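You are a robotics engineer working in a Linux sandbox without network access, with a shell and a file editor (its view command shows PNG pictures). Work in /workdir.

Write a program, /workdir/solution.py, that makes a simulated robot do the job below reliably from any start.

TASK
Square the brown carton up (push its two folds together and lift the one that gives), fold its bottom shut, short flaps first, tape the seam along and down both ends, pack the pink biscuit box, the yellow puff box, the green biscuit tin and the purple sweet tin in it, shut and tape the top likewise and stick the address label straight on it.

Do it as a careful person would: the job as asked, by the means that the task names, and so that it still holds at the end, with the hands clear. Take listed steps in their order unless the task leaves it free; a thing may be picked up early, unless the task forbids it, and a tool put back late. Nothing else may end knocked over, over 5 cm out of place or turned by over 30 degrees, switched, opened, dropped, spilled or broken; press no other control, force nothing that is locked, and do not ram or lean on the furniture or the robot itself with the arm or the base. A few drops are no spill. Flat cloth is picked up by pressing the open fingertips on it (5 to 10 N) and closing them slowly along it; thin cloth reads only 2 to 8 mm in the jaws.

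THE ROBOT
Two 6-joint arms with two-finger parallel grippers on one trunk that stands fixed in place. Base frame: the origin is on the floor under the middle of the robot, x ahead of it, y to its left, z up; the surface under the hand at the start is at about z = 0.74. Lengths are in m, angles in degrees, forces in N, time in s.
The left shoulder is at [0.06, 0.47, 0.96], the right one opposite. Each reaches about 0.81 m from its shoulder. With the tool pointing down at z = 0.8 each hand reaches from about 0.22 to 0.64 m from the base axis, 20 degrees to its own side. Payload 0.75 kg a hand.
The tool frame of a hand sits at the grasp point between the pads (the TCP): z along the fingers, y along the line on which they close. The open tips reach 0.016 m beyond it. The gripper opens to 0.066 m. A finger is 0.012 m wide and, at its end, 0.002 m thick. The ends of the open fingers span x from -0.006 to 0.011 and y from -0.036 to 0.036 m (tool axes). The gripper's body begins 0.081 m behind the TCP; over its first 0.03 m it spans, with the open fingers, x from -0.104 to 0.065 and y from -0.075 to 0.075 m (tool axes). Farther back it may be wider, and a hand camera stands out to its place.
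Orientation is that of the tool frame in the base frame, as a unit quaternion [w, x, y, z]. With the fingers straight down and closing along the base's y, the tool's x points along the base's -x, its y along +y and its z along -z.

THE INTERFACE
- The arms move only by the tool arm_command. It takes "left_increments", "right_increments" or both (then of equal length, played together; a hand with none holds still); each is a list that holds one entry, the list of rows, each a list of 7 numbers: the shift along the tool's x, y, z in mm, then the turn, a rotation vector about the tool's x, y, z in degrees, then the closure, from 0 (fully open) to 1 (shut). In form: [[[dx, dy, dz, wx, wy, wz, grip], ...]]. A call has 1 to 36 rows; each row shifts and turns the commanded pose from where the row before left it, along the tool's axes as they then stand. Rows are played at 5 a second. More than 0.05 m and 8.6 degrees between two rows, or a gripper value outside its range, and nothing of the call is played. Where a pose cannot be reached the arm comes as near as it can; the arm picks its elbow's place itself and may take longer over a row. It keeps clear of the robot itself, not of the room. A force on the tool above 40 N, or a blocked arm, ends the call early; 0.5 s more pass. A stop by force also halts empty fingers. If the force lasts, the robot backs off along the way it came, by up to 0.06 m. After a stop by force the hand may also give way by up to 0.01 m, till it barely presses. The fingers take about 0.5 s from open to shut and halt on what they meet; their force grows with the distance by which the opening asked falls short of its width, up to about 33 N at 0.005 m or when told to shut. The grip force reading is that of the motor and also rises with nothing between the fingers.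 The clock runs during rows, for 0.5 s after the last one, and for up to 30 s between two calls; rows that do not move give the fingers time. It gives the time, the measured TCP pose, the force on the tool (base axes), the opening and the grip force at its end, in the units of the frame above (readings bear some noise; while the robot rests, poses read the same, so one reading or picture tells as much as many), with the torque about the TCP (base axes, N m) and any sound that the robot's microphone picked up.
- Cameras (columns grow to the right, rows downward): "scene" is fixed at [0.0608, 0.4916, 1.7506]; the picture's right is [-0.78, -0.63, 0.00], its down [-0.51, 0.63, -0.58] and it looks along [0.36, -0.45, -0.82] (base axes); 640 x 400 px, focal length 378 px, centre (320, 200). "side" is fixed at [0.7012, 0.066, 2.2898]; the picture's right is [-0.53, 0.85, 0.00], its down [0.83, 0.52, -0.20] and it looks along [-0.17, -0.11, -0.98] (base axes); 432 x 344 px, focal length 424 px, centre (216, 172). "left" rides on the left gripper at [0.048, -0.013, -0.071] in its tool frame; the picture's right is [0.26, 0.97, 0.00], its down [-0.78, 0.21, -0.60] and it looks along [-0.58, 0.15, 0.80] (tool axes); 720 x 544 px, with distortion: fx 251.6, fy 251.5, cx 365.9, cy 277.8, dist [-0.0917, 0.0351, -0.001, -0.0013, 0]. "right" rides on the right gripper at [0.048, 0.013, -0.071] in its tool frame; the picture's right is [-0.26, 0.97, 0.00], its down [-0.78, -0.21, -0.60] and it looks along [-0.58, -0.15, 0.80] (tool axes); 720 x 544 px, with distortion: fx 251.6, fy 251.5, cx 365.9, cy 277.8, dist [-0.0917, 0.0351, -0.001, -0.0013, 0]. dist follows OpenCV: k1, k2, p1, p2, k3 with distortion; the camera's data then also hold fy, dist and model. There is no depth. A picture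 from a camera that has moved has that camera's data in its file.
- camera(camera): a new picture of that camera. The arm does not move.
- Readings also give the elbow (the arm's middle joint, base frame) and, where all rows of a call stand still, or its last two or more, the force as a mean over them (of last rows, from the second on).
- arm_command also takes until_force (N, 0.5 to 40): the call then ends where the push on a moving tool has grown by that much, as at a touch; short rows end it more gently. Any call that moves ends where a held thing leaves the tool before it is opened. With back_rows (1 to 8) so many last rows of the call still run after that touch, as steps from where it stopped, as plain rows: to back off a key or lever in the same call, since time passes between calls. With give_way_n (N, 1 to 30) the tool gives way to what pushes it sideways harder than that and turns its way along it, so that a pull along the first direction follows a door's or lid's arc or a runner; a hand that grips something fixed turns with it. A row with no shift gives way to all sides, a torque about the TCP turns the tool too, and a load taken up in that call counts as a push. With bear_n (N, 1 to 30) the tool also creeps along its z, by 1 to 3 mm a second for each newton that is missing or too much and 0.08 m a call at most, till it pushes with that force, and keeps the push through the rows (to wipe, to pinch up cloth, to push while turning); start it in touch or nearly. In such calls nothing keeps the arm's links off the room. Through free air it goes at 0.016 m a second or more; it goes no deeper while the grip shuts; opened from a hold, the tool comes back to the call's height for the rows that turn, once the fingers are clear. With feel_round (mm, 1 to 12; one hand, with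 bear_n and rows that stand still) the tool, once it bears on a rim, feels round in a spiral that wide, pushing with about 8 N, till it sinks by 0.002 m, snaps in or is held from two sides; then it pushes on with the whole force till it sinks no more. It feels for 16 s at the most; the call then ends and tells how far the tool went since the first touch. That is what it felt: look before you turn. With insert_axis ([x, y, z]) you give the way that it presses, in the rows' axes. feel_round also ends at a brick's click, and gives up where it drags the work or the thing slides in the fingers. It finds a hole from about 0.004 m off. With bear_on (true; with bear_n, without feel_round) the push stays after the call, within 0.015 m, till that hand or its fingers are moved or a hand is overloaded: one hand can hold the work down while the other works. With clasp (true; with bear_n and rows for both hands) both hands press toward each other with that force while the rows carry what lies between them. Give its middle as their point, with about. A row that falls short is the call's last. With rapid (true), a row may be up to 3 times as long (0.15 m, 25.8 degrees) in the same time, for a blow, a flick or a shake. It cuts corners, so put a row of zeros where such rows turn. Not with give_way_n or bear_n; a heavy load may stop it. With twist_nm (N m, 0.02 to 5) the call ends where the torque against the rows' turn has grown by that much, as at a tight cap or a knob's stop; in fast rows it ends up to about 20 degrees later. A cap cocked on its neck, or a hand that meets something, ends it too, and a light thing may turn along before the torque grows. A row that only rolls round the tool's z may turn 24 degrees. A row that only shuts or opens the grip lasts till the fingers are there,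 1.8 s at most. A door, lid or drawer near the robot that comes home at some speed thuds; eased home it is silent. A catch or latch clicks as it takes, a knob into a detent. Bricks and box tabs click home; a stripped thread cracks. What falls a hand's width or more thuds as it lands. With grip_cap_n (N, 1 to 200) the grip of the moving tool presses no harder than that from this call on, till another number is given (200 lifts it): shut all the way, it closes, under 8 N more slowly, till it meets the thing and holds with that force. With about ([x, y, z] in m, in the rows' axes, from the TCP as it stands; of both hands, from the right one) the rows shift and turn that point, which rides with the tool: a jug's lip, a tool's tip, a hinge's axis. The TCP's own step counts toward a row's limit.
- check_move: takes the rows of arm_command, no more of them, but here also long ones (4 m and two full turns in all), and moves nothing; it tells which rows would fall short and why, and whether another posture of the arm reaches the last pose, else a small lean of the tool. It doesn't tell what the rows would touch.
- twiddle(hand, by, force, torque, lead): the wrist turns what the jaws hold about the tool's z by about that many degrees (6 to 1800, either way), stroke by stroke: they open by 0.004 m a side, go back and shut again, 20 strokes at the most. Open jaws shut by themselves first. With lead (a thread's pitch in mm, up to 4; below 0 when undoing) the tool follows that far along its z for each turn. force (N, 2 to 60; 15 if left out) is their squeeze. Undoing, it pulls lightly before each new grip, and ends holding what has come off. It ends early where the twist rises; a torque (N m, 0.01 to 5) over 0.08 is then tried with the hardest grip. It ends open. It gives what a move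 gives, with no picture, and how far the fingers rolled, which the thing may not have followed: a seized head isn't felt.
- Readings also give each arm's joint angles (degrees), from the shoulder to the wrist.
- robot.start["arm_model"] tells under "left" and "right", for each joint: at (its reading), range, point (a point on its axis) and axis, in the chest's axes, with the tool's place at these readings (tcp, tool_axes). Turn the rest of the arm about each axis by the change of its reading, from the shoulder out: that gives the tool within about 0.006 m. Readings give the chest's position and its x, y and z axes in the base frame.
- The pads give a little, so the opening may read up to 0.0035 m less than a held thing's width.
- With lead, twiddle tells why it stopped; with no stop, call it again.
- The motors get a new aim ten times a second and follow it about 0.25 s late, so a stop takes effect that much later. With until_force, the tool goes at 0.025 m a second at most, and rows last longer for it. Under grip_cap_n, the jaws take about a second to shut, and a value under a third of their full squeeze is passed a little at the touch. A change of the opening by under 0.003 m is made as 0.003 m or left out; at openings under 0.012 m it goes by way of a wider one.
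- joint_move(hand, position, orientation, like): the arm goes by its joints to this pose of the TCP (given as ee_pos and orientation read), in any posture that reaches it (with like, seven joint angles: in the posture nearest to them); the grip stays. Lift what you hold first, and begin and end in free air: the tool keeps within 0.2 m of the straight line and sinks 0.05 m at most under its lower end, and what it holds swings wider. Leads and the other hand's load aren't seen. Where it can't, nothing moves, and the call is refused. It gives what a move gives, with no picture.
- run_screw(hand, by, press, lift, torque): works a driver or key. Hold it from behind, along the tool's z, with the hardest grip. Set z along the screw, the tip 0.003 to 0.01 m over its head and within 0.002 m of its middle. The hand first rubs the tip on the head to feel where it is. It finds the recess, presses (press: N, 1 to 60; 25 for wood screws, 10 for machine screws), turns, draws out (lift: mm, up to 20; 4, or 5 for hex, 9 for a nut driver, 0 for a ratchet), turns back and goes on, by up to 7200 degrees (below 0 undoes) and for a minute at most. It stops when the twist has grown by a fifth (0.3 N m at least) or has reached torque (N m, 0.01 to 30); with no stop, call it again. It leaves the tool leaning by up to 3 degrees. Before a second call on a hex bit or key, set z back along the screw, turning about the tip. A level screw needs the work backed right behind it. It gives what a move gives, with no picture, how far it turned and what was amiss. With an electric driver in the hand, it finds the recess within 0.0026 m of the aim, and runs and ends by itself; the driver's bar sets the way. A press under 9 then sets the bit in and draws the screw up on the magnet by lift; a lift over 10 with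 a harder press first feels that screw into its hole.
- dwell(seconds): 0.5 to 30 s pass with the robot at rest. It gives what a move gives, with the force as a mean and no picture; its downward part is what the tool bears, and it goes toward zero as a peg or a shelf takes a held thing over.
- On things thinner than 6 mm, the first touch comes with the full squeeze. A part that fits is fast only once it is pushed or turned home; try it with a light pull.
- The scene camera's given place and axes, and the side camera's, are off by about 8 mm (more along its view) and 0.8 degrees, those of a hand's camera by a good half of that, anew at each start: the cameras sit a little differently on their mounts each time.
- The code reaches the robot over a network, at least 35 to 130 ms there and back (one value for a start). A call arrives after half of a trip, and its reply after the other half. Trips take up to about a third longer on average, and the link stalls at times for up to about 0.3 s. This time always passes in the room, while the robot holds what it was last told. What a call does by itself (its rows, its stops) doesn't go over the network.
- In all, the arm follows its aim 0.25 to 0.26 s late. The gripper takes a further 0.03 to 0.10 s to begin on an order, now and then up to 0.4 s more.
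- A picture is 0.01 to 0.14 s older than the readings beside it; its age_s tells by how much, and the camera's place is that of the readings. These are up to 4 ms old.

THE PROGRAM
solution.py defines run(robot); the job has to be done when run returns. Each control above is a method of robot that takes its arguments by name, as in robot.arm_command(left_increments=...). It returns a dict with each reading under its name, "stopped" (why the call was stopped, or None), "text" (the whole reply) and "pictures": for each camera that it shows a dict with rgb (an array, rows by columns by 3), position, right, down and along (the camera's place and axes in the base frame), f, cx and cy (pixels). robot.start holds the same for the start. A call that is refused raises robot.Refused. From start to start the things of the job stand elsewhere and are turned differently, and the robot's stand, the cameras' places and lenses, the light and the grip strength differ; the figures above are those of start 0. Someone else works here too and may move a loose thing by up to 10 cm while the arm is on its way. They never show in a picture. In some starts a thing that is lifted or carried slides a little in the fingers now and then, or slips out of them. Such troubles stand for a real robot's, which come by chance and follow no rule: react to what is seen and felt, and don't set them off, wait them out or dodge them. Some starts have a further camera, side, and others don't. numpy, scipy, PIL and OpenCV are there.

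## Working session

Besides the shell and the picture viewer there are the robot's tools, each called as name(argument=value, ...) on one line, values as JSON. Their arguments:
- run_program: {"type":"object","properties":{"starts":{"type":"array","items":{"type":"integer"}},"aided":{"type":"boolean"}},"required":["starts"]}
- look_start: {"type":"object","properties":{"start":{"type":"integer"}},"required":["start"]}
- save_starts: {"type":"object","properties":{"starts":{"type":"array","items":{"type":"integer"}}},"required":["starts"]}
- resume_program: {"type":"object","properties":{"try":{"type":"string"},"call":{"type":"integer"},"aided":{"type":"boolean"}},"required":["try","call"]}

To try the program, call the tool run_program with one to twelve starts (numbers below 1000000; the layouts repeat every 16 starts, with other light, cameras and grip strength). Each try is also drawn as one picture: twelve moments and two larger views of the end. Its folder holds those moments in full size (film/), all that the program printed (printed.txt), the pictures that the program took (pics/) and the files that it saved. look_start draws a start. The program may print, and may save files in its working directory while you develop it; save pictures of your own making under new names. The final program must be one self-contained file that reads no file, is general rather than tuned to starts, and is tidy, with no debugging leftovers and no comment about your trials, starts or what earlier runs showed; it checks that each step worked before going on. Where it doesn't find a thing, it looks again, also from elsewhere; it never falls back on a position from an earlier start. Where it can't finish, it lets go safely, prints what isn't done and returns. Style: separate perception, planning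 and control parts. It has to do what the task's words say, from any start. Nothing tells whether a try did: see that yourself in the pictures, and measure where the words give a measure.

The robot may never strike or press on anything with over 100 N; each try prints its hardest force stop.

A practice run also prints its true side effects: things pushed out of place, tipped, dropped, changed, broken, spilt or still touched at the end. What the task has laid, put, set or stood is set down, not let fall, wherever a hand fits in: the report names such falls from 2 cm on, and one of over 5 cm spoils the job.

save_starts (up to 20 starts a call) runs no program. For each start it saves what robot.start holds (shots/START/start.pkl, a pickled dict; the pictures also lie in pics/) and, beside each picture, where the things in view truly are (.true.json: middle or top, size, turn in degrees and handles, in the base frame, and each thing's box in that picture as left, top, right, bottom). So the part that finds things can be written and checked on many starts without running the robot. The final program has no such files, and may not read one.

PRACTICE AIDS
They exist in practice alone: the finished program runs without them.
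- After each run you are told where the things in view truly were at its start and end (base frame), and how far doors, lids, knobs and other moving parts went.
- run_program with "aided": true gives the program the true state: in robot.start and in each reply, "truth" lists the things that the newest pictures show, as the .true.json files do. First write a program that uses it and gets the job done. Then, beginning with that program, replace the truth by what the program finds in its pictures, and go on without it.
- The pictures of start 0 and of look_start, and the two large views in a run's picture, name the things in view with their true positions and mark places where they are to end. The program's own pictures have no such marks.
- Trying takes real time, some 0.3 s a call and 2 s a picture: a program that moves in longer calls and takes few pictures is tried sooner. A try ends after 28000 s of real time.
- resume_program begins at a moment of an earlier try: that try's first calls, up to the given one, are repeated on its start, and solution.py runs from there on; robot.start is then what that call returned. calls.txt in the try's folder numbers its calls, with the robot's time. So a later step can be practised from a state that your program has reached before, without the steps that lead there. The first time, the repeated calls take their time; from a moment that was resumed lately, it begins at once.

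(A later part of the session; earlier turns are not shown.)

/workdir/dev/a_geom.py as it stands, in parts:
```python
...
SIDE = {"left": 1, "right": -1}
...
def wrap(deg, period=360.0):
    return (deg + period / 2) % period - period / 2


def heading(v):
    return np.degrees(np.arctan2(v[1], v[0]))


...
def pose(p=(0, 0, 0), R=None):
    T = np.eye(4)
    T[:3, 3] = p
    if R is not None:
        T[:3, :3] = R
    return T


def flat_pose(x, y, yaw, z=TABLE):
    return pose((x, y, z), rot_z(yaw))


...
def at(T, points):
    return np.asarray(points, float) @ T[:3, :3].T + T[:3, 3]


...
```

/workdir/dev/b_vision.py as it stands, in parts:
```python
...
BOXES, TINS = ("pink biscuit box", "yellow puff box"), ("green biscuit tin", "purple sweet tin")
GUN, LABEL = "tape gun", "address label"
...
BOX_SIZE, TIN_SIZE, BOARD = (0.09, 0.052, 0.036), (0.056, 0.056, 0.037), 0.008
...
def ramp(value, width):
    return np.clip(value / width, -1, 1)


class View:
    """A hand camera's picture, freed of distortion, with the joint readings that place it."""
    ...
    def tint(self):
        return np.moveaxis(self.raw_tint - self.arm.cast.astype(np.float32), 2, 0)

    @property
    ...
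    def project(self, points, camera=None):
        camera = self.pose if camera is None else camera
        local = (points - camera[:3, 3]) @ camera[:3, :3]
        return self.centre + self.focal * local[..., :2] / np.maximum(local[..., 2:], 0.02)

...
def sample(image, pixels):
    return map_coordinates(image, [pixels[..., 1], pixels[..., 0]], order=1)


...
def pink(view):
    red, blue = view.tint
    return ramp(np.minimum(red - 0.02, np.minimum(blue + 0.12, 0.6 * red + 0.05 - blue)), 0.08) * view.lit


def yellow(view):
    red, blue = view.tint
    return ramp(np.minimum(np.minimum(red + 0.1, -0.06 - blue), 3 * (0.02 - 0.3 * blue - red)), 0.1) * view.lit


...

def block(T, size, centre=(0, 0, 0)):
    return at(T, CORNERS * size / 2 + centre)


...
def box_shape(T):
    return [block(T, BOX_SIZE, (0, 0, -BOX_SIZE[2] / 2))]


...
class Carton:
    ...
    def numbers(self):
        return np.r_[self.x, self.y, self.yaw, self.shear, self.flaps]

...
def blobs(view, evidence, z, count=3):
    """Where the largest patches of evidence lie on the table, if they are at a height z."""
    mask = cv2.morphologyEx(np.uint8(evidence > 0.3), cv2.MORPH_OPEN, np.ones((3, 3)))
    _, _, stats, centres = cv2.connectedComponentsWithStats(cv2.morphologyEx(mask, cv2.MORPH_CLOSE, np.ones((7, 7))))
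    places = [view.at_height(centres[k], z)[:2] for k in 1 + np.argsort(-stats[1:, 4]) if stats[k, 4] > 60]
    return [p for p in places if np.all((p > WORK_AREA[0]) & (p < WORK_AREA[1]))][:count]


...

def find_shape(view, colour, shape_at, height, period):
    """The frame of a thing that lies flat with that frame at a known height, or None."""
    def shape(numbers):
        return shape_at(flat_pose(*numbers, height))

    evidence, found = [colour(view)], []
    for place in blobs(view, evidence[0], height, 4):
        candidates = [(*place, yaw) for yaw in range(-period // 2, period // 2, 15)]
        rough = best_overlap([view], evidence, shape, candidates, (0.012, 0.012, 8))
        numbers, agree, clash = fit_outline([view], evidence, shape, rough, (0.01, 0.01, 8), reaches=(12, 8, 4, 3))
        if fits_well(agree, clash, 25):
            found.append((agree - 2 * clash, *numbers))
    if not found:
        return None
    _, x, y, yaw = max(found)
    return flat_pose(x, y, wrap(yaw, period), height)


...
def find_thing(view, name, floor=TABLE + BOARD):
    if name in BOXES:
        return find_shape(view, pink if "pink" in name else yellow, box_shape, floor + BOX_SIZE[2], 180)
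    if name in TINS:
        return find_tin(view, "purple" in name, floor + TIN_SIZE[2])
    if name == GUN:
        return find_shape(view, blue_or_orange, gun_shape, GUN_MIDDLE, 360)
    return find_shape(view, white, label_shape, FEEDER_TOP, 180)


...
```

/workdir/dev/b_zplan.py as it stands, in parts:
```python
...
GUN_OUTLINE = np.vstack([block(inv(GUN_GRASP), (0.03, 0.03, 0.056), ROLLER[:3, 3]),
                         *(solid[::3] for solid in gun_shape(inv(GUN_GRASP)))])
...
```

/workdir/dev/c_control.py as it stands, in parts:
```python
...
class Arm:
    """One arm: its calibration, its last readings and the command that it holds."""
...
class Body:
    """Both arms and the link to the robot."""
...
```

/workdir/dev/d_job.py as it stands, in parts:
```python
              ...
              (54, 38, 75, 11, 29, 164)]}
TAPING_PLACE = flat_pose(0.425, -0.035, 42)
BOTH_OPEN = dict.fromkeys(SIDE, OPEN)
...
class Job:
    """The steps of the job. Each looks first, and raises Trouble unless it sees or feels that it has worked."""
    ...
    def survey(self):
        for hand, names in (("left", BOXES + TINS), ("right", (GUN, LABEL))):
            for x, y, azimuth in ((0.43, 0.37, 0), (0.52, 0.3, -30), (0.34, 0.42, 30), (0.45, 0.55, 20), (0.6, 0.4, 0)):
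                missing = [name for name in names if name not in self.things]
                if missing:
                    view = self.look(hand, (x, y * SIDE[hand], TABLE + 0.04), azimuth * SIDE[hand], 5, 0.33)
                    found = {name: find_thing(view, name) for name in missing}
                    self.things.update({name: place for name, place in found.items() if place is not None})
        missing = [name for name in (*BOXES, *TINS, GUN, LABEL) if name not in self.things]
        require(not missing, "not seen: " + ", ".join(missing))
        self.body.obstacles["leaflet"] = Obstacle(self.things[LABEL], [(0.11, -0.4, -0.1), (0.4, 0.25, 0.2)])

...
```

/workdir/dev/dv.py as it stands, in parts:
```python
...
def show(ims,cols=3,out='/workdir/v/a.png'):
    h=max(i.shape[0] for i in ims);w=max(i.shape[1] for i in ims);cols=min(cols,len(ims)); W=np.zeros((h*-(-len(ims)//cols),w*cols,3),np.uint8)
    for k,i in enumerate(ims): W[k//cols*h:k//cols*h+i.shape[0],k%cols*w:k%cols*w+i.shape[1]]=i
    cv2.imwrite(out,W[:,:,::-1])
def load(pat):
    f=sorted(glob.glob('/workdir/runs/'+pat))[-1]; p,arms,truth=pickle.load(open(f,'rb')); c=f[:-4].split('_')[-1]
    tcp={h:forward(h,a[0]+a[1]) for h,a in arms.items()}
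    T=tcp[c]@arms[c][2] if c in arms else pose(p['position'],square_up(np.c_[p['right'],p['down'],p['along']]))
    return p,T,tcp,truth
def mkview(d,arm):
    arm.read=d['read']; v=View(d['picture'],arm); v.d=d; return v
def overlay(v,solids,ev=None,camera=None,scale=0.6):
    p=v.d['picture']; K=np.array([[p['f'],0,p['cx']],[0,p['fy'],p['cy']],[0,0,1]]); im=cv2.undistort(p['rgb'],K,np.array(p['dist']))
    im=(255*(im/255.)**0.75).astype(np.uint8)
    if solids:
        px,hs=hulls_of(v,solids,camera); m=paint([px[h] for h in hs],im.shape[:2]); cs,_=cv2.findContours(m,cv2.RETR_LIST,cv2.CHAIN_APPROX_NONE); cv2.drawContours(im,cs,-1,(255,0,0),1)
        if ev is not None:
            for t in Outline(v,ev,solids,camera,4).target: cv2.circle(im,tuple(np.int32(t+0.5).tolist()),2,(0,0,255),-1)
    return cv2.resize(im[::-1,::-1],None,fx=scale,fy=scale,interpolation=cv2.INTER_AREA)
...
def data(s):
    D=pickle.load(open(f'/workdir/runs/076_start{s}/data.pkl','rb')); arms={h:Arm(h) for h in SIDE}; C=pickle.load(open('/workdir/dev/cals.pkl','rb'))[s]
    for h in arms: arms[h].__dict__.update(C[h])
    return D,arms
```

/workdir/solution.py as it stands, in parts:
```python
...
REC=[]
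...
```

```bash
cd /workdir/dev; mv harness.py old_harness.txt
cat > harness.py <<'EOF'


# ---- development harness (not part of the final program)
import pickle, os, sys, time, traceback, json, functools
np.set_printoptions(precision=3, suppress=True, linewidth=220)
LOG = open('log.txt', 'w')
def log(*a): print(*a, file=LOG, flush=True)
class Tap:
    def __init__(s, robot): s.r = robot; s.start = robot.start; s.Refused = robot.Refused; s.n = 0; s.truth = {}; s.clock = robot.start.get('clock', 0); s.see(robot.start); s.last = robot.start
    def see(s, r):
        s.clock = r.get('clock', s.clock)
        for t in r.get('truth') or []: s.truth[t['name']] = dict(t, at=s.clock)
    def __getattr__(s, name):
        def f(**k):
            r = getattr(s.r, name)(**k); s.n += 1; s.see(r)
            if name != 'camera': s.last = r
            extra = [l for l in r['text'].split('\n') if l and not l.startswith(('left_', 'right_', 'chest', 'clock', 'right joints', 'left joints', 'stops so far', 'taken'))]
            if extra: log('      !', s.n, r.get('clock'), ' | '.join(extra)[:260])
            return r
        return f
TAP = None; JOB = None; VIEWS = []; REC = []
def true_carton():
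    T = TAP.truth
    if 'brown carton' not in T: return ''
    c = T['brown carton']; s = ''
    if 'brown carton back wall' in T:
        s = f"mid {((np.array(c['centre']) + T['brown carton back wall']['centre']) / 2).round(3)} "
    s += f"yaw {wrap(c.get('yaw', 0) + 90):.1f} tilt {c.get('tilt')} "
    for n, t in sorted(T.items()):
        if 'now' in t: s += ''.join(w[0] for w in n.split()[2:]) + ('=' if t['at'] >= TAP.clock - 1.0 else '~') + f"{t['now']:.0f} "
    return s
def true_thing(name):
    t = TAP.truth.get('blue tape gun' if name == GUN else name)
    return f"true {t['centre']} yaw {t['yaw']} tilt {t.get('tilt')}" if t else ''
def _spy_vision():
    g = globals(); fc, ft, vi, fw, tc = find_carton, find_thing, View.__init__, fits_well, tape_cover; last = [None]
    def init(s, picture, arm, *a):
        vi(s, picture, arm, *a); s.n = TAP.n
        VIEWS.append(dict(n=s.n, hand=arm.hand, read=s.read, in_the_way=s.in_the_way, truth=dict(TAP.truth), width=arm.width))
    def fits(a, c, least=40): last[0] = (a, c, least); return fw(a, c, least)
    def carton(views, guesses, spread, *a, **k):
        t0 = time.time(); c = fc(views, guesses, spread, *a, **k); ns = [v.n for v in views]
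        VIEWS[-1]['carton'] = (ns, [(x.stance, x.numbers) for x in guesses], spread, c and (c.stance, c.numbers))
        log('    carton', ns, c and (c.stance, c.numbers[:2].round(3).tolist(), c.numbers[2:].round().astype(int).tolist()), last[0], f'{time.time()-t0:.1f}s |', true_carton()); return c
    def thing(view, name, *a, **k):
        T = ft(view, name, *a, **k); log('    thing', view.n, name, None if T is None else (T[:3, 3], round(heading(T[:3, 0]))), true_thing(name)); return T
    def cover(view, *a):
        r = tc(view, *a); log('    tape', view.n, ''.join('?' if np.isnan(x) else '#' if x else '.' for x in r)); return r
    View.__init__ = init; g.update(find_carton=carton, find_thing=thing, fits_well=fits, tape_cover=cover)
def _spy_job():
    quiet = ('steps', 'expect', 'push_both', 'look', 'see_carton', 'see_thing')
    for name, f in list(vars(Job).items()):
        if callable(f) and not name.startswith('_') and name not in quiet:
            def wrap_(f, name):
                @functools.wraps(f)
                def g(s, *a, **k):
                    log(f'  > {name} {a[0] if a and isinstance(a[0], str) else ""} call {TAP.n} t={TAP.clock:.0f}'); save(f'{TAP.n:03d}')
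                    try: return f(s, *a, **k)
                    except (Trouble, TAP.Refused) as e:
                        if not hasattr(e, 'told'):
                            e.told = 1; log('  TROUBLE', TAP.n, e, [(x.name, x.lineno) for x in traceback.extract_tb(e.__traceback__) if x.name != 'g'][:4]); status()
                        raise
                return g
            setattr(Job, name, wrap_(f, name))
    send = Body.send
    def spy(b, steps, options):
        r = send(b, steps, options); fr = [x for x in traceback.extract_stack() if hasattr(Job, x.name) and x.name != '__init__']
        where = (fr[-1].name, fr[-1].lineno) if fr else None
        REC.append((TAP.n, TAP.clock, where, r, {h: dict(pose=a.pose, goal=a.goal, push=a.push.copy(), width=a.width, F=TAP.last.get(h + '_wrist_force'), q=a.joints) for h, a in b.arms.items() if h in steps}))
        if FILM and where and where[0] in FILM: snap(where[0])
        return r
    Body.send = spy
FILM = ()
def status(tag=''):
    for h, a in JOB.body.arms.items():
        if a.aim is not None: log('   ', TAP.n, tag, h[0], 'p', a.pose[:3, 3], 'err', ((a.pose - a.goal)[:3, 3] * 1000).round(1), 'F', TAP.last.get(h + '_wrist_force'), 'w', a.width)
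def snap(tag, cams=('scene',)):
    for c in cams: TAP.camera(camera=c)
    log('    snap', TAP.n, tag, true_carton())
def save(tag):
    b = JOB.body; r = b.robot; b.robot = None
    for a in b.arms.values(): a.blind = np.packbits(a.blind) if np.ndim(a.blind) == 2 else a.blind
    def plain(o):
        if isinstance(o, (Body, Arm, Carton, Obstacle, Job)): return ('@', type(o).__name__, plain(vars(o)))
        if isinstance(o, dict): return {k: plain(v) for k, v in o.items()}
        return o
    pickle.dump((TAP.n, STEP[0], plain(JOB), TAP.truth), open(f'state_{tag}.pkl', 'wb')); b.robot = r
    for a in b.arms.values(): a.blind = np.unpackbits(a.blind).reshape(544, 720) > 0 if np.ndim(a.blind) == 1 else a.blind
def revive(o):
    if isinstance(o, tuple) and o and isinstance(o[0], str) and o[0] == '@':
        c = globals()[o[1]]; x = Arm('left') if c is Arm else c.__new__(c); x.__dict__.update(revive(o[2]))
        if c is Arm and np.ndim(x.blind) == 1: x.blind = np.unpackbits(x.blind).reshape(544, 720) > 0
        return x
    return {k: revive(v) for k, v in o.items()} if isinstance(o, dict) else o
STEP = [0]; RESUME = None; STOP = None; FIRST = None; TRIES = 3; EXPERIMENT = None
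final_run = run
def run(robot):
    global TAP, JOB
    TAP = Tap(robot); _spy_vision(); _spy_job(); JOB = Job(TAP); first = 0
    if RESUME:
        TAP.n, first, state, truth = pickle.load(open(RESUME, 'rb')); TAP.truth = {**truth, **TAP.truth}; old = revive(state)
        JOB.body.__dict__.update({k: v for k, v in vars(old.body).items() if k != 'robot'})
        JOB.__dict__.update({k: v for k, v in vars(old).items() if k not in ('body', 'left', 'right')}); JOB.left, JOB.right = JOB.body.arms.values()
        if len(JOB.right.held): JOB.right.held = GUN_OUTLINE
    try:
        if EXPERIMENT: EXPERIMENT(JOB)
        else:
            steps = JOB.steps(); every = Job.steps; count = {}
            def numbered(i, what, step):
                def f():
                    STEP[0] = i; count[i] = count.get(i, 0) + 1; log(f'== {i} {what}')
                    if count[i] > TRIES: raise SystemExit
                    return step()
                return what, f
            JOB.steps = lambda: [numbered(i, *s) for i, s in enumerate(steps)][first if FIRST is None else FIRST:STOP]
            real = Job; js = JOB.steps; del JOB.__dict__['steps']; real.steps = lambda s: js(); new = Job.__new__; Job.__init__ = lambda s, r: None; Job.__new__ = lambda c, *a: JOB
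            final_run(TAP)
    except SystemExit: log('gave up')
    except Exception: log(traceback.format_exc()); print('EXC')
    log('end', TAP.n, TAP.clock, true_carton())
    pickle.dump((REC, VIEWS), open('rec.pkl', 'wb')); save('end')
EOF
cat > mk <<'EOF'
#!/bin/bash
# ./mk 'python lines' : dev build ; ./mk final : final build
cd /workdir/dev
if [ "$1" = final ]; then cat a_geom.py b_vision.py b_zplan.py c_control.py d_job.py z_run.py > ../solution.py
else cat a_geom.py b_vision.py b_zplan.py c_control.py d_job.py z_run.py harness.py > ../solution.py; if [ -f "$1" ]; then cat $1 >> ../solution.py; else echo "$1" >> ../solution.py; fi; fi
python3 -m py_compile ../solution.py
EOF
sed -i 's/TAPING_PLACE = flat_pose(0.425, -0.035, 42)/TAPING_PLACE = flat_pose(0.42, -0.025, 42)/' d_job.py
python3 dry2.py 1 5 9 13 2; ./mk 'TRIES=1; STOP=4'; ls ../runs/076_start0 ../runs/076_start0/pics | head -30; cat last mont.py
```

```text
take_gun r room {1: 5, 2: 5} 2
put_gun_back r room {1: 3, 2: 3, 13: 4, 5: 5, 9: 5} 5
turn_over l green  {5: 5} 1
turn_over r roll {5: -13, 13: 8} 2
run_tape r feeder {9: 3} 1
take_gun r feeder {2: 2} 1
put_gun_back r feeder {2: 7} 1
../runs/076_start0:
calls.txt
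data.pkl
film
film.png
log.txt
pics
printed.txt
rec.pkl
solution.py

../runs/076_start0/pics:
000_left.json
000_left.png
000_right.json
000_right.png
000_scene.json
000_scene.png
000_side.json
000_side.png
004_left.json
004_left.png
008_left.json
008_left.png
011_left.json
011_left.png
015_left.json
015_left.png
018_left.json
018_left.png
#!/bin/bash
cd /workdir/runs; d=$(ls -d [0-9]*/|sort|tail -1); cd $d; echo $d; cat log.txt; [ $# -gt 0 ] && python3 /workdir/dev/mont.py $(for p in $1; do ls $p; done) -g 0.75 -r ${@:2}
import sys
from PIL import Image, ImageDraw
def mont(files,out,cols=3,scale=1.0,rot=False,crop=None,gamma=1.0):
    ims=[]
    for f in files:
        im=Image.open(f).convert('RGB')
        if crop: im=im.crop(crop)
        if rot and ('left' in f.split('/')[-1] or 'right' in f.split('/')[-1]): im=im.rotate(180)
        im=im.resize((int(im.width*scale),int(im.height*scale)),Image.LANCZOS)
        if gamma!=1: im=im.point(lambda v:int(255*(v/255)**gamma))
        ImageDraw.Draw(im).text((3,3),f.split('/')[-1],fill=(255,0,0))
        ims.append(im)
    w=max(i.width for i in ims);h=max(i.height for i in ims)
    cols=min(cols,len(ims))
    W=Image.new('RGB',(w*cols,h*((len(ims)+cols-1)//cols)))
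    for i,im in enumerate(ims): W.paste(im,(w*(i%cols),h*(i//cols)))
    W.save(out)
if __name__=='__main__':
    import argparse
    a=argparse.ArgumentParser();a.add_argument('files',nargs='+');a.add_argument('-o',default='/workdir/v/a.png');a.add_argument('-c',type=int,default=3);a.add_argument('-s',type=float,default=1);a.add_argument('-r',action='store_true');a.add_argument('--crop');a.add_argument('-g',type=float,default=1)
    a=a.parse_args(); mont(a.files,a.o,a.c,a.s,a.r,tuple(map(int,a.crop.split(','))) if a.crop else None,a.g)
```

run_program(starts=[2], aided=true)

```text
start 2: the program ran to its end; ended at 181 s after 131 calls; force stops 0; side effects: none; picture: runs/077_start2/film.png
truly, at the start (base frame, m): brown carton middle [0.45, 0.045, 0.742], turned -90.0 degrees; pink biscuit box middle [0.372, 0.39, 0.766], turned -90.0 degrees; brown carton inside top [0.407, 0.045, 0.818], turned -90.0 degrees; yellow puff box middle [0.468, 0.39, 0.766], turned -90.0 degrees; green biscuit tin middle [0.372, 0.282, 0.766], turned -90.0 degrees; purple sweet tin middle [0.468, 0.282, 0.766], turned -90.0 degrees; address label middle [0.654, -0.345, 0.815], turned -90.0 degrees; order board middle [0.42, 0.345, 0.744], turned -90.0 degrees; brown carton back bottom flap middle [0.363, -0.105, 0.751], turned to 0.0 degrees (shut 90.0, open 0.0); brown carton front bottom flap middle [0.363, 0.045, 0.742], turned to 0.0 degrees (shut 90.0, open 0.0); brown carton left bottom flap middle [0.367, 0.08, 0.748], turned to 0.0 degrees (shut 90.0, open 0.0); brown carton right bottom flap middle [0.367, -0.14, 0.744], turned to -0.0 degrees (shut 90.0, open 0.0); brown carton back wall middle [0.45, -0.105, 0.751], turned to 178.0 degrees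 (shut 90.0, open 0.0); brown carton left wall middle [0.45, 0.08, 0.748], turned to 2.0 degrees (shut 90.0, open 0.0); brown carton right wall middle [0.45, -0.14, 0.744], turned to 2.0 degrees (shut 90.0, open 0.0); brown carton back top flap middle [0.536, -0.105, 0.751], turned to 0.0 degrees (shut 90.0, open 0.0)
truly, at the end (base frame, m): pink biscuit box middle [0.372, 0.39, 0.766], turned -90.0 degrees; brown carton inside top [0.407, 0.045, 0.818], turned -90.0 degrees; yellow puff box middle [0.468, 0.39, 0.766], turned -90.0 degrees; green biscuit tin middle [0.372, 0.282, 0.766], turned -90.0 degrees; purple sweet tin middle [0.468, 0.282, 0.766], turned -90.0 degrees; address label middle [0.654, -0.345, 0.815], turned -90.0 degrees; blue tape gun middle [0.46, -0.37, 0.769], turned 10.0 degrees; order board middle [0.42, 0.345, 0.744], turned -90.0 degrees; brown carton right bottom flap middle [0.367, -0.14, 0.744], turned to -0.0 degrees (shut 90.0, open 0.0); brown carton right wall middle [0.45, -0.14, 0.744], turned to 2.0 degrees (shut 90.0, open 0.0); brown carton back bottom flap middle [0.363, -0.105, 0.751], turned to 0.0 degrees (shut 90.0, open 0.0); brown carton back wall middle [0.45, -0.105, 0.751], turned to 178.0 degrees (shut 90.0, open 0.0); brown carton right top flap middle [0.532, -0.14, 0.744], turned to -0.0 degrees (shut 90.0, open 0.0); label feeder middle [0.68, -0.345, 0.777], turned -90.0 degrees; brown carton left bottom flap middle [0.367, 0.08, 0.748], turned to 0.0 degrees (shut 90.0, open 0.0); brown carton left wall middle [0.45, 0.08, 0.748], turned to 2.0 degrees (shut 90.0, open 0.0)
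truly, parts that move: brown carton back bottom flap turns from 90 (shut) to 0 (open) degrees: 0 at the start, 0 to 0 on the way, 0 at the end; brown carton front bottom flap turns from 90 (shut) to 0 (open) degrees: 0 at the start, 0 to 0 on the way, 0 at the end; brown carton left bottom flap turns from 90 (shut) to 0 (open) degrees: 0 at the start, 0 to 0 on the way, 0 at the end; brown carton right bottom flap turns from 90 (shut) to 0 (open) degrees: -0 at the start, -0 to -0 on the way, -0 at the end; brown carton back wall turns from 90 (shut) to 0 (open) degrees: 178 at the start, 178 to 178 on the way, 178 at the end; brown carton left wall turns from 90 (shut) to 0 (open) degrees: 2 at the start, 2 to 2 on the way, 2 at the end; brown carton right wall turns from 90 (shut) to 0 (open) degrees: 2 at the start, 2 to 2 on the way, 2 at the end; brown carton back top flap turns from 90 (shut) to 0 (open) degrees: 0 at the start, 0 to 0 on the way, 0 at the end
Trouble in trying to find the other things: not seen: pink biscuit box
```

```bash
/workdir/dev/last
```

```text
077_start2/
== 0 find the carton
  > calibrate  call 0 t=0
== 1 find the other things
  > survey  call 102 t=150
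    thing 106 pink biscuit box None true [0.372, 0.39, 0.766] yaw -90.0 tilt 0
    thing 106 yellow puff box None true [0.468, 0.39, 0.766] yaw -90.0 tilt 0
    thing 106 green biscuit tin (array([0.375, 0.28 , 0.785]), 0) true [0.372, 0.282, 0.766] yaw -90.0 tilt 0
    thing 106 purple sweet tin (array([0.47 , 0.28 , 0.785]), 0) true [0.468, 0.282, 0.766] yaw -90.0 tilt 0
    thing 109 pink biscuit box None true [0.372, 0.39, 0.766] yaw -90.0 tilt 0
    thing 109 yellow puff box (array([0.47 , 0.387, 0.784]), 89) true [0.468, 0.39, 0.766] yaw -90.0 tilt 0
    thing 112 pink biscuit box None true [0.372, 0.39, 0.766] yaw -90.0 tilt 0
    thing 115 pink biscuit box None true [0.372, 0.39, 0.766] yaw -90.0 tilt 0
    thing 118 pink biscuit box None true [0.372, 0.39, 0.766] yaw -90.0 tilt 0
    thing 122 tape gun (array([ 0.457, -0.372,  0.769]), 10) true [0.46, -0.37, 0.769] yaw 10.0 tilt 0
    thing 122 address label (array([ 0.65 , -0.348,  0.815]), 0) true [0.654, -0.345, 0.815] yaw -90.0 tilt 0
  TROUBLE 122 not seen: pink biscuit box [('survey', 1265), ('require', 1206)]
    122  l p [0.57  0.411 1.033] err [-0.8 -2.4 -0.4] F [-6.7, 0.8, -2.1] w 0.066
    122  r p [ 0.403 -0.384  1.033] err [ 2.2 -0.4 -0.5] F [4.5, 1.6, 0.9] w 0.066
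  > let_go  call 122 t=169
  > park  call 130 t=179
== 1 find the other things
gave up
end 131 180.7 mid [ 0.45  -0.03   0.746] yaw 0.0 tilt 0 bbf=0 btf~0 bw=178 fbf~0 ftf~0 lbf=0 ltf~0 lw=2 rbf=-0 rtf=-0 rw=2 
```

```bash
cd /workdir/dev; cat >> dv.py <<'EOF'
import json
def revive(o):
    if isinstance(o, tuple) and o and isinstance(o[0], str) and o[0] == '@':
        c = globals()[o[1]]; x = Arm('left') if c is Arm else c.__new__(c); x.__dict__.update(revive(o[2]))
        if c is Arm and np.ndim(x.blind) == 1: x.blind = np.unpackbits(x.blind).reshape(544, 720) > 0
        return x
    return {k: revive(v) for k, v in o.items()} if isinstance(o, dict) else o
class Run:
    def __init__(s,pat='[0-9]*'):
        s.d=sorted(glob.glob('/workdir/runs/'+pat+'*/'))[-1]; s.rec,vs=pickle.load(open(s.d+'rec.pkl','rb')); s.vs={v['n']:v for v in vs}
        s.job=revive(pickle.load(open(s.d+'state_end.pkl','rb'))[2]); s.arms=s.job.body.arms
        s.pics=sorted(glob.glob(s.d+'pics/*.png')); s.off=0
        ns=[int(f.split('/')[-1].split('_')[0]) for f in s.pics]
        if vs and not all(v['n'] in ns for v in vs):
            s.off=next(o for o in range(-900,900) if all(v['n']+o in ns for v in vs))
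    def view(s,n):
        d=dict(s.vs[n]); f=f"{s.d}pics/{n+s.off:03d}_{d['hand']}"; p=json.load(open(f+'.json')); p['rgb']=cv2.imread(f+'.png')[:,:,::-1].copy(); d['picture']=p
        a=s.arms[d['hand']]; a.read=d['read']; v=View(p,a,d['in_the_way']); v.d=d; return v
    def moves(s,a,b):
        for n,t,w,r,H in s.rec:
            if a<=n<=b: print(n,f'{t:.0f}',w,r[0] or '',*[f"| {h[0]} {x['pose'][:3,3]} e{((x['pose']-x['goal'])[:3,3]*1000).round().astype(int)} P{x['push'].round().astype(int)} w{x['width']}" for h,x in H.items()])
def evim(ev,scale=0.6): return cv2.resize(np.uint8(np.repeat(ev[::-1,::-1,None],3,2)*127+128),None,fx=scale,fy=scale,interpolation=cv2.INTER_AREA)
EOF
cat > t.py <<'EOF'
exec(open('/workdir/dev/dv.py').read())
R=Run(); print(R.off,R.arms['left'].cast,R.arms['left'].offsets,R.arms['right'].offsets); ims=[]
for n in (106,109,112):
    v=R.view(n); T=flat_pose(0.374,0.388,90,0.784); T2=flat_pose(0.47,0.387,90,0.784)
    ims+=[overlay(v,box_shape(T),pink(v),scale=0.7),evim(pink(v),0.7),evim(yellow(v),0.7)]
    for t in (T,T2):
        px=v.project(at(t,[(x,y,0) for x in (-.04,-.02,0,.02,.04) for y in (-.02,0,.02)])); print(np.c_[sample(v.tint[0],px),sample(v.tint[1],px),sample(v.light,px)].T.round(2))
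show(ims)
EOF
python3 t.py
```

```text
Traceback (most recent call last):
  File "/workdir/dev/t.py", line 2, in <module>
    R=Run(); print(R.off,R.arms['left'].cast,R.arms['left'].offsets,R.arms['right'].offsets); ims=[]
  File "<string>", line 61, in __init__
StopIteration
```

View /workdir/v/a.png

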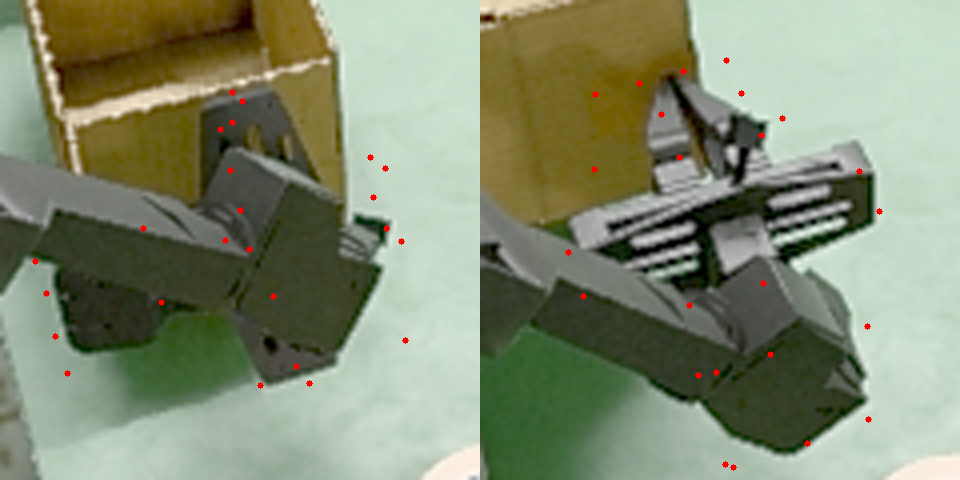

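```bash
cd /workdir/runs/077_start2; ls pics | grep png | tr '\n' ' '; echo; head -8 calls.txt | cut -c1-200; python3 -c "
import pickle
r,v=pickle.load(open('rec.pkl','rb')); print([x['n'] for x in v])"; cat pics/000_left.json | head -c 600
```

```text
000_left.png 000_right.png 000_scene.png 000_side.png 006_left.png 009_left.png 013_left.png 016_left.png 020_left.png 023_left.png 027_left.png 030_left.png 034_left.png 038_left.png 042_left.png 048_left.png 051_left.png 055_left.png 058_left.png 062_left.png 067_right.png 071_right.png 074_right.png 078_right.png 082_right.png 085_right.png 089_right.png 092_right.png 096_right.png 100_right.png 105_right.png 108_right.png 112_right.png 115_right.png 119_right.png 122_right.png 128_left.png 132_left.png 135_left.png 138_left.png 142_left.png 146_right.png 
1 0.9 s joint_move
2 3.1 s joint_move
3 5.7 s arm_command
4 6.5 s arm_command
5 6.5 s camera
6 8.0 s arm_command
7 8.7 s arm_command
8 8.8 s camera
[5, 8, 11, 14, 17, 20, 23, 26, 29, 32, 35, 39, 42, 45, 48, 51, 55, 58, 61, 64, 67, 70, 73, 76, 79, 82, 86, 89, 92, 95, 98, 101, 106, 109, 112, 115, 118, 122]
{"position": [0.3445, 0.3326, 1.1048], "right": [-0.2556, 0.9667, 0.0071], "down": [0.7834, 0.2029, 0.5875], "along": [0.5666, 0.1557, -0.8092], "f": 251.6, "cx": 365.9, "cy": 277.8, "fy": 251.5, "dist": [-0.0917, 0.0351, -0.001, -0.0013, 0], "model": "radial", "age_s": 0.041}
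```

```bash
cd /workdir/dev; python3 - <<'EOF'
import re
s=open('dv.py').read()
a=s.index("        s.pics=sorted(glob"); b=s.index("    def view(s,n)")
s=s[:a]+"""        pics=sorted((f for f in glob.glob(s.d+'pics/*.png') if '/000_' not in f),key=lambda f:int(f.split('/')[-1].split('_')[0]))
        ns=[int(l.split()[0]) for l in open(s.d+'calls.txt') if l.split()[-1]=='camera']; s.pic=dict(zip(ns[::-1],pics[::-1]))
"""+s[b:]
s=s.replace("""f=f"{s.d}pics/{n+s.off:03d}_{d['hand']}";""","f=s.pic[n][:-4];")
open('dv.py','w').write(s)
EOF
sed -i 's/print(R.off,/print(/' t.py; python3 t.py
```

```text
[ 0.079 -0.01 ] [ 1.712  0.539 -0.524 -4.139  0.101 -2.359] [-0.634  0.006 -0.025  1.108  1.631  0.147]
[[  0.22   0.28   0.35   0.05   0.14   0.12  -0.08  -0.04  -0.08  -0.07   0.02  -0.07  -0.01   0.01   0.03]
 [  0.06   0.07   0.07   0.03   0.03   0.04   0.01   0.01   0.01   0.01   0.01   0.01   0.02   0.02   0.03]
 [217.82 212.02 201.82 241.8  227.09 230.18 259.39 253.78 259.67 259.26 243.45 257.14 249.93 247.3  243.87]]
[[ -0.06  -0.05  -0.04  -0.08  -0.08  -0.08  -0.08  -0.08  -0.08  -0.08  -0.08  -0.08  -0.08  -0.08  -0.08]
 [ -0.33  -0.35  -0.39  -0.17  -0.13  -0.16  -0.03  -0.02  -0.03  -0.04   0.01  -0.03  -0.15  -0.14  -0.14]
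 [231.38 230.6  225.43 245.39 246.68 244.92 256.03 257.66 256.63 255.67 260.35 257.29 247.51 247.1  247.5 ]]
[[0. 0. 0. 0. 0. 0. 0. 0. 0. 0. 0. 0. 0. 0. 0.]
 [0. 0. 0. 0. 0. 0. 0. 0. 0. 0. 0. 0. 0. 0. 0.]
 [0. 0. 0. 0. 0. 0. 0. 0. 0. 0. 0. 0. 0. 0. 0.]]
[[ -0.    -0.01  -0.03  -0.06  -0.07  -0.07  -0.05  -0.05  -0.05  -0.02   0.02  -0.02  -0.     0.     0.  ]
 [ -0.22  -0.2   -0.17  -0.07  -0.03  -0.06  -0.1   -0.08  -0.11  -0.18  -0.14  -0.2   -0.26  -0.26  -0.28]
 [230.91 232.7  238.94 250.26 255.27 253.19 245.81 247.65 245.2  236.31 233.32 234.47 228.82 227.06 225.85]]
[[  0.07   0.07   0.08   0.01   0.04  -0.    -0.06  -0.06  -0.05  -0.08  -0.08  -0.08  -0.05  -0.06  -0.05]
 [  0.04   0.03   0.05   0.02   0.02   0.01   0.01   0.     0.01   0.01   0.01   0.01   0.     0.01   0.01]
 [237.79 237.22 236.82 246.92 238.9  247.74 255.59 257.06 255.31 259.98 259.67 260.25 255.21 256.51 255.78]]
[[ -0.05  -0.04  -0.04   0.02   0.05  -0.07   0.11   0.11  -0.08  -0.06  -0.05  -0.08  -0.06  -0.07  -0.07]
 [ -0.33  -0.3   -0.31  -0.81  -0.31  -0.26  -0.99  -0.73  -0.18  -0.28  -0.18  -0.06  -0.27  -0.22  -0.18]
 [230.45 231.09 229.32  43.77 201.65 238.77  35.01  64.24 244.63 235.61 240.35 254.94 235.91 240.41 244.32]]
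```

View /workdir/v/a.png

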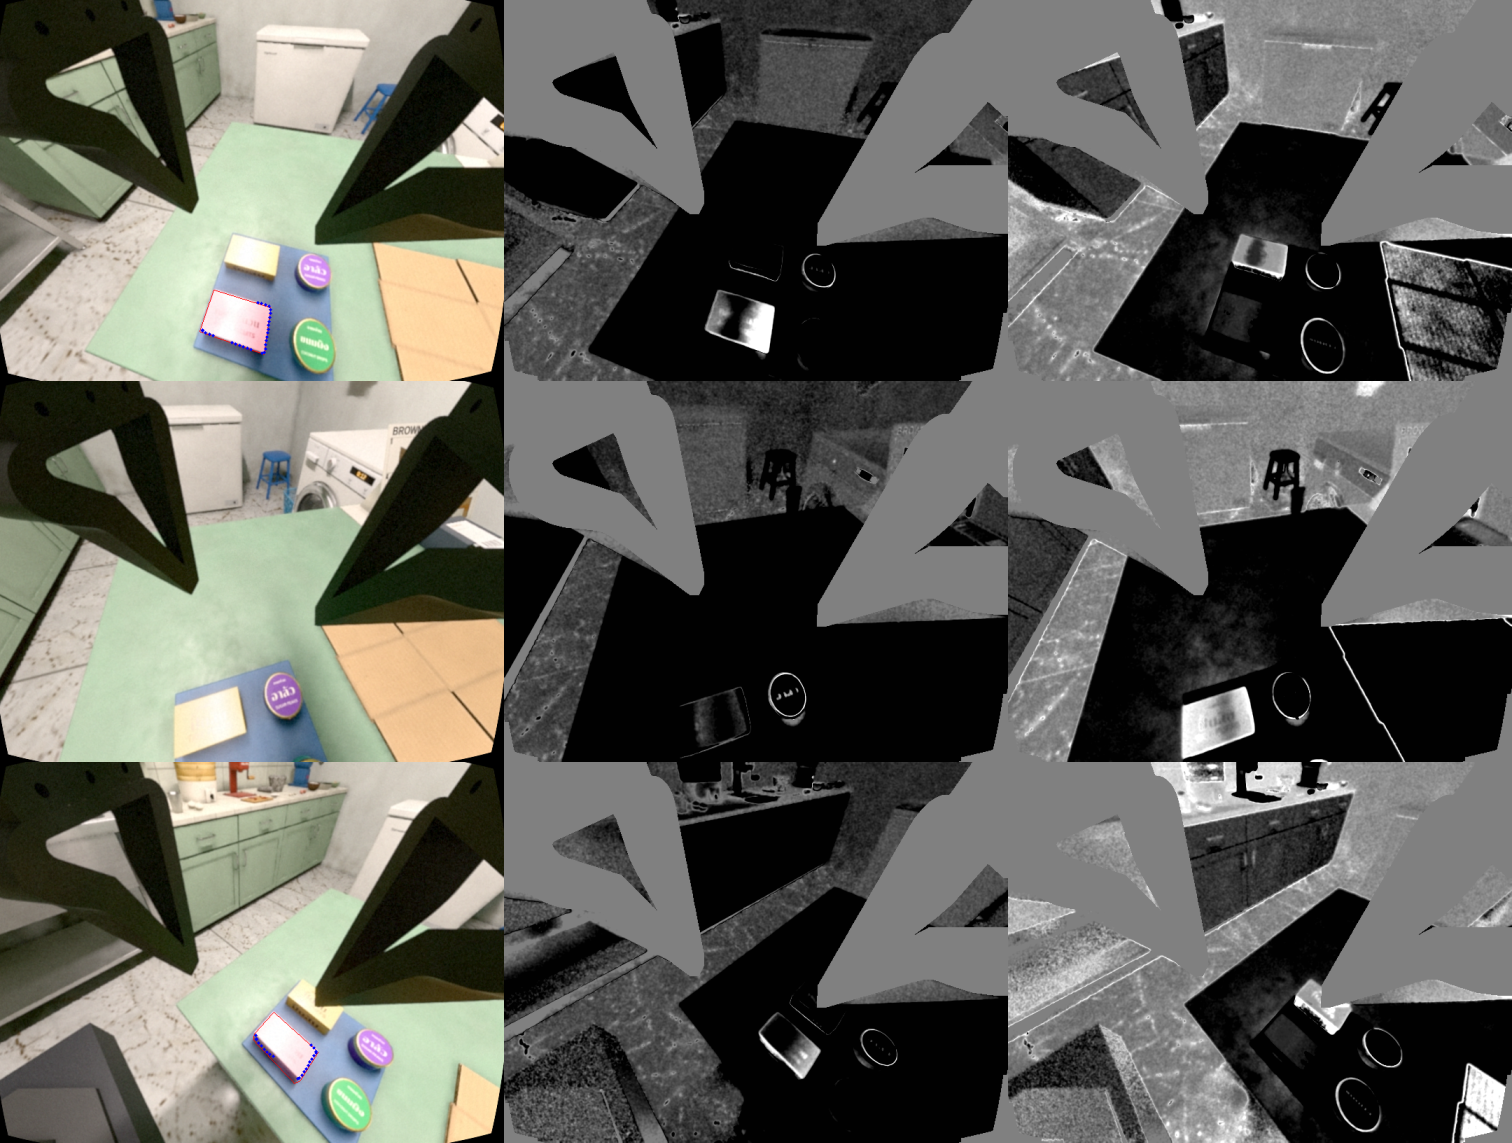

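```bash
cd /workdir/dev; python3 - <<'EOF'
s=open('b_vision.py').read()
s=s.replace("""        return np.moveaxis(self.raw_tint - self.arm.cast.astype(np.float32), 2, 0)
""","""        unclipped = np.clip((258 - self.light[..., None]) / 25, 0, 1)
        return np.moveaxis(self.raw_tint - unclipped * self.arm.cast.astype(np.float32), 2, 0)
""")
s=s.replace("""def block(T, size""","""def glare(view):
    red, blue = view.tint
    bright = view.light / np.percentile(view.light, 99.5) - 0.8
    return ramp(np.minimum(bright, np.minimum(red + 0.09, 0.2 - np.abs(blue))), 0.06) * ~view.hidden


def block(T, size""")
s=s.replace("""def find_shape(view, colour, shape_at, height, period):""","""def find_shape(view, colour, shape_at, height, period, glossy=False):""")
s=s.replace("""    evidence, found = [colour(view)], []
    for place in blobs(view, evidence[0], height, 4):""","""    own = colour(view)
    evidence, found = [np.maximum(own, glare(view)) if glossy else own], []
    for place in blobs(view, own, height, 4):""")
s=s.replace("box_shape, floor + BOX_SIZE[2], 180)","box_shape, floor + BOX_SIZE[2], 180, True)")
open('b_vision.py','w').write(s)
s=open('d_job.py').read()
s=s.replace("""            for x, y, azimuth in ((0.43, 0.37, 0), (0.52, 0.3, -30), (0.34, 0.42, 30), (0.45, 0.55, 20), (0.6, 0.4, 0)):
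""","""            for x, y, azimuth, tilt in SURVEY:
""").replace("azimuth * SIDE[hand], 5, 0.33)","azimuth * SIDE[hand], tilt, 0.33)")
s=s.replace("TAPING_PLACE =","SURVEY = ((0.43, 0.37, 0, 5), (0.5, 0.33, -40, 25), (0.34, 0.38, -60, 15), (0.45, 0.52, 20, 5), (0.6, 0.4, 0, 25))\nTAPING_PLACE =",1)
open('d_job.py','w').write(s)
EOF
cat > t.py <<'EOF'
exec(open('/workdir/dev/dv.py').read())
R=Run(); fw=fits_well
def fits_well(a,c,l=40): print((a,c),end=''); return fw(a,c,l)
for n in (106,109,112,115,118):
    v=R.view(n)
    for nm in BOXES:
        T=find_thing(v,nm); print(n,nm,None if T is None else (T[:2,3],round(heading(T[:3,0]))))
for s in (0,4,5,7,9,11):
    D,arms=data(s); 
    for k,d in (D.items() if isinstance(D,dict) else enumerate(D)):
        if isinstance(d,dict) and d.get('hand')=='left' and d.get('tag','')!='cal' and (k>=32 if isinstance(k,int) else True):
            v=mkview(d,arms['left'])
            for nm in BOXES:
                T=find_thing(v,nm); print(s,k,nm,None if T is None else (T[:2,3],round(heading(T[:3,0]))),d['truth'].get(nm,{}).get('centre'))
EOF
python3 t.py 2>&1 | head -70
```

```text
(54, 0)(54, 0)106 pink biscuit box (array([0.375, 0.388]), 90)
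(26, 0)(11, 0)(2, 3)(14, 8)106 yellow puff box (array([0.476, 0.387]), 90)
109 pink biscuit box None
(48, 0)(1, 1)(0, 1)(9, 1)109 yellow puff box (array([0.47 , 0.387]), 89)
(40, 2)112 pink biscuit box (array([0.376, 0.39 ]), 89)
(18, 5)(2, 2)(18, 6)(9, 1)112 yellow puff box None
(0, 0)115 pink biscuit box None
(41, 13)(10, 2)(14, 20)(7, 16)115 yellow puff box (array([0.473, 0.389]), 90)
118 pink biscuit box None
(11, 0)(3, 5)(18, 0)(3, 6)118 yellow puff box None
(69, 0)0 34 pink biscuit box (array([0.339, 0.32 ]), -27) [0.341, 0.322, 0.766]
(54, 0)(0, 13)(9, 0)(9, 0)0 34 yellow puff box (array([0.382, 0.405]), -27) [0.384, 0.407, 0.766]
(58, 19)0 35 pink biscuit box (array([0.34, 0.32]), -27) [0.341, 0.322, 0.766]
(64, 0)(27, 4)(28, 5)(27, 6)0 35 yellow puff box (array([0.382, 0.406]), -27) [0.384, 0.407, 0.766]
(47, 0)0 36 pink biscuit box (array([0.338, 0.32 ]), -26) [0.341, 0.322, 0.766]
(110, 0)(0, 0)(9, 43)(0, 0)0 36 yellow puff box (array([0.383, 0.406]), -27) [0.384, 0.407, 0.766]
(0, 0)0 37 pink biscuit box None [0.341, 0.322, 0.766]
(21, 0)(1, 0)(3, 0)(0, 0)0 37 yellow puff box None [0.384, 0.407, 0.766]
(73, 0)4 34 pink biscuit box (array([0.498, 0.384]), -55) [0.5, 0.385, 0.766]
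(54, 0)(0, 25)(21, 9)(6, 6)4 34 yellow puff box (array([0.421, 0.329]), -55) [0.422, 0.329, 0.766]
(52, 13)4 35 pink biscuit box (array([0.498, 0.383]), -55) [0.5, 0.385, 0.766]
(72, 0)(10, 0)(7, 11)(0, 0)4 35 yellow puff box (array([0.42 , 0.329]), -55) [0.422, 0.329, 0.766]
(11, 1)(11, 3)4 36 pink biscuit box None [0.5, 0.385, 0.766]
(34, 10)(34, 10)(2, 61)(22, 4)4 36 yellow puff box (array([0.417, 0.327]), -55) [0.422, 0.329, 0.766]
(15, 27)4 37 pink biscuit box None [0.5, 0.385, 0.766]
(40, 0)(0, 25)(11, 0)(10, 0)4 37 yellow puff box (array([0.42 , 0.329]), -55) [0.422, 0.329, 0.766]
(77, 0)5 34 pink biscuit box (array([0.35 , 0.354]), -81) [0.347, 0.359, 0.766]
(56, 6)(27, 1)(0, 16)(10, 11)5 34 yellow puff box (array([0.447, 0.37 ]), -80) [0.442, 0.374, 0.766]
(60, 9)(0, 15)5 35 pink biscuit box (array([0.351, 0.354]), -81) [0.347, 0.359, 0.766]
(73, 0)(0, 17)(10, 7)(6, 10)5 35 yellow puff box (array([0.446, 0.37 ]), -81) [0.442, 0.374, 0.766]
(46, 12)5 36 pink biscuit box (array([0.353, 0.356]), -80) [0.347, 0.359, 0.766]
(32, 31)(15, 49)(13, 43)(0, 0)5 36 yellow puff box None [0.442, 0.374, 0.766]
(0, 45)5 37 pink biscuit box None [0.347, 0.359, 0.766]
(81, 0)(0, 0)(1, 0)(6, 53)5 37 yellow puff box (array([0.446, 0.37 ]), -81) [0.442, 0.374, 0.766]
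(54, 0)7 34 pink biscuit box (array([0.462, 0.375]), -28) [0.457, 0.376, 0.766]
(89, 0)(23, 2)(25, 3)(0, 0)7 34 yellow puff box (array([0.418, 0.29 ]), -28) [0.412, 0.291, 0.766]
(41, 21)7 35 pink biscuit box None [0.457, 0.376, 0.766]
(53, 0)(36, 29)(1, 2)(0, 0)7 35 yellow puff box (array([0.418, 0.29 ]), -28) [0.412, 0.291, 0.766]
(14, 9)7 36 pink biscuit box None [0.457, 0.376, 0.766]
(51, 6)(31, 11)(2, 1)(31, 11)7 36 yellow puff box (array([0.418, 0.29 ]), -28) [0.412, 0.291, 0.766]
(15, 12)7 37 pink biscuit box None [0.457, 0.376, 0.766]
(49, 0)(12, 3)(10, 14)(9, 0)7 37 yellow puff box (array([0.419, 0.289]), -28) [0.412, 0.291, 0.766]
(70, 0)9 34 pink biscuit box (array([0.435, 0.439]), -7) [0.434, 0.437, 0.766]
(77, 0)(13, 11)(5, 13)(2, 5)9 34 yellow puff box (array([0.425, 0.345]), -7) [0.423, 0.342, 0.766]
(16, 31)9 35 pink biscuit box None [0.434, 0.437, 0.766]
(61, 0)(5, 4)(35, 28)(3, 0)9 35 yellow puff box (array([0.425, 0.344]), -7) [0.423, 0.342, 0.766]
(37, 2)9 36 pink biscuit box (array([0.434, 0.439]), -6) [0.434, 0.437, 0.766]
(11, 5)(4, 0)(37, 4)(0, 0)9 36 yellow puff box (array([0.435, 0.439]), -6) [0.423, 0.342, 0.766]
(12, 7)(8, 5)9 37 pink biscuit box None [0.434, 0.437, 0.766]
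(50, 0)(50, 0)(0, 0)(6, 52)9 37 yellow puff box (array([0.426, 0.342]), -6) [0.423, 0.342, 0.766]
(69, 0)11 34 pink biscuit box (array([0.441, 0.282]), 80) [0.44, 0.286, 0.766]
(91, 0)(1, 11)(16, 7)(33, 36)11 34 yellow puff box (array([0.347, 0.3  ]), 80) [0.346, 0.304, 0.766]
(41, 15)(2, 4)11 35 pink biscuit box None [0.44, 0.286, 0.766]
(66, 0)(0, 0)(14, 8)(0, 0)11 35 yellow puff box (array([0.347, 0.3  ]), 80) [0.346, 0.304, 0.766]
(56, 29)11 36 pink biscuit box None [0.44, 0.286, 0.766]
(28, 40)(0, 0)(11, 26)(28, 37)11 36 yellow puff box None [0.346, 0.304, 0.766]
(12, 4)(10, 47)11 37 pink biscuit box None [0.44, 0.286, 0.766]
(50, 0)(0, 69)(4, 58)(0, 63)11 37 yellow puff box (array([0.352, 0.299]), 79) [0.346, 0.304, 0.766]
```

```bash
cd /workdir/dev; cat > t.py <<'EOF'
exec(open('/workdir/dev/dv.py').read())
ims=[]
for s,k in ((9,35),(11,35),(7,35),(11,36),(5,37),(9,36)):
    D,arms=data(s); d=D[k]; v=mkview(d,arms['left']); t=d['truth'][BOXES[0]]; T=flat_pose(*t['centre'][:2],t['yaw'],0.784)
    c=v.project(T[:3,3]); x,y=int(720-c[0]),int(544-c[1]); crop=lambda im: cv2.resize(np.pad(im,((90,90),(90,90),(0,0)))[y+20:y+160,x:x+180],None,fx=1.4,fy=1.4)
    ims+=[crop(overlay(v,None,scale=1)),crop(evim(np.maximum(pink(v),glare(v)),1)),crop(evim(np.maximum(yellow(v),glare(v)),1))]
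show(ims,6)
EOF
python3 t.py
```

```text
Traceback (most recent call last):
  File "/workdir/dev/t.py", line 6, in <module>
    ims+=[crop(overlay(v,None,scale=1)),crop(evim(np.maximum(pink(v),glare(v)),1)),crop(evim(np.maximum(yellow(v),glare(v)),1))]
          ~~~~^^^^^^^^^^^^^^^^^^^^^^^^^
  File "/workdir/dev/t.py", line 5, in <lambda>
    c=v.project(T[:3,3]); x,y=int(720-c[0]),int(544-c[1]); crop=lambda im: cv2.resize(np.pad(im,((90,90),(90,90),(0,0)))[y+20:y+160,x:x+180],None,fx=1.4,fy=1.4)
                                                                           ~~~~~~~~~~^^^^^^^^^^^^^^^^^^^^^^^^^^^^^^^^^^^^^^^^^^^^^^^^^^^^^^^^^^^^^^^^^^^^^^^^^^^
cv2.error: OpenCV(4.12.0) /io/opencv/modules/imgproc/src/resize.cpp:4208: error: (-215:Assertion failed) !ssize.empty() in function 'resize'
```

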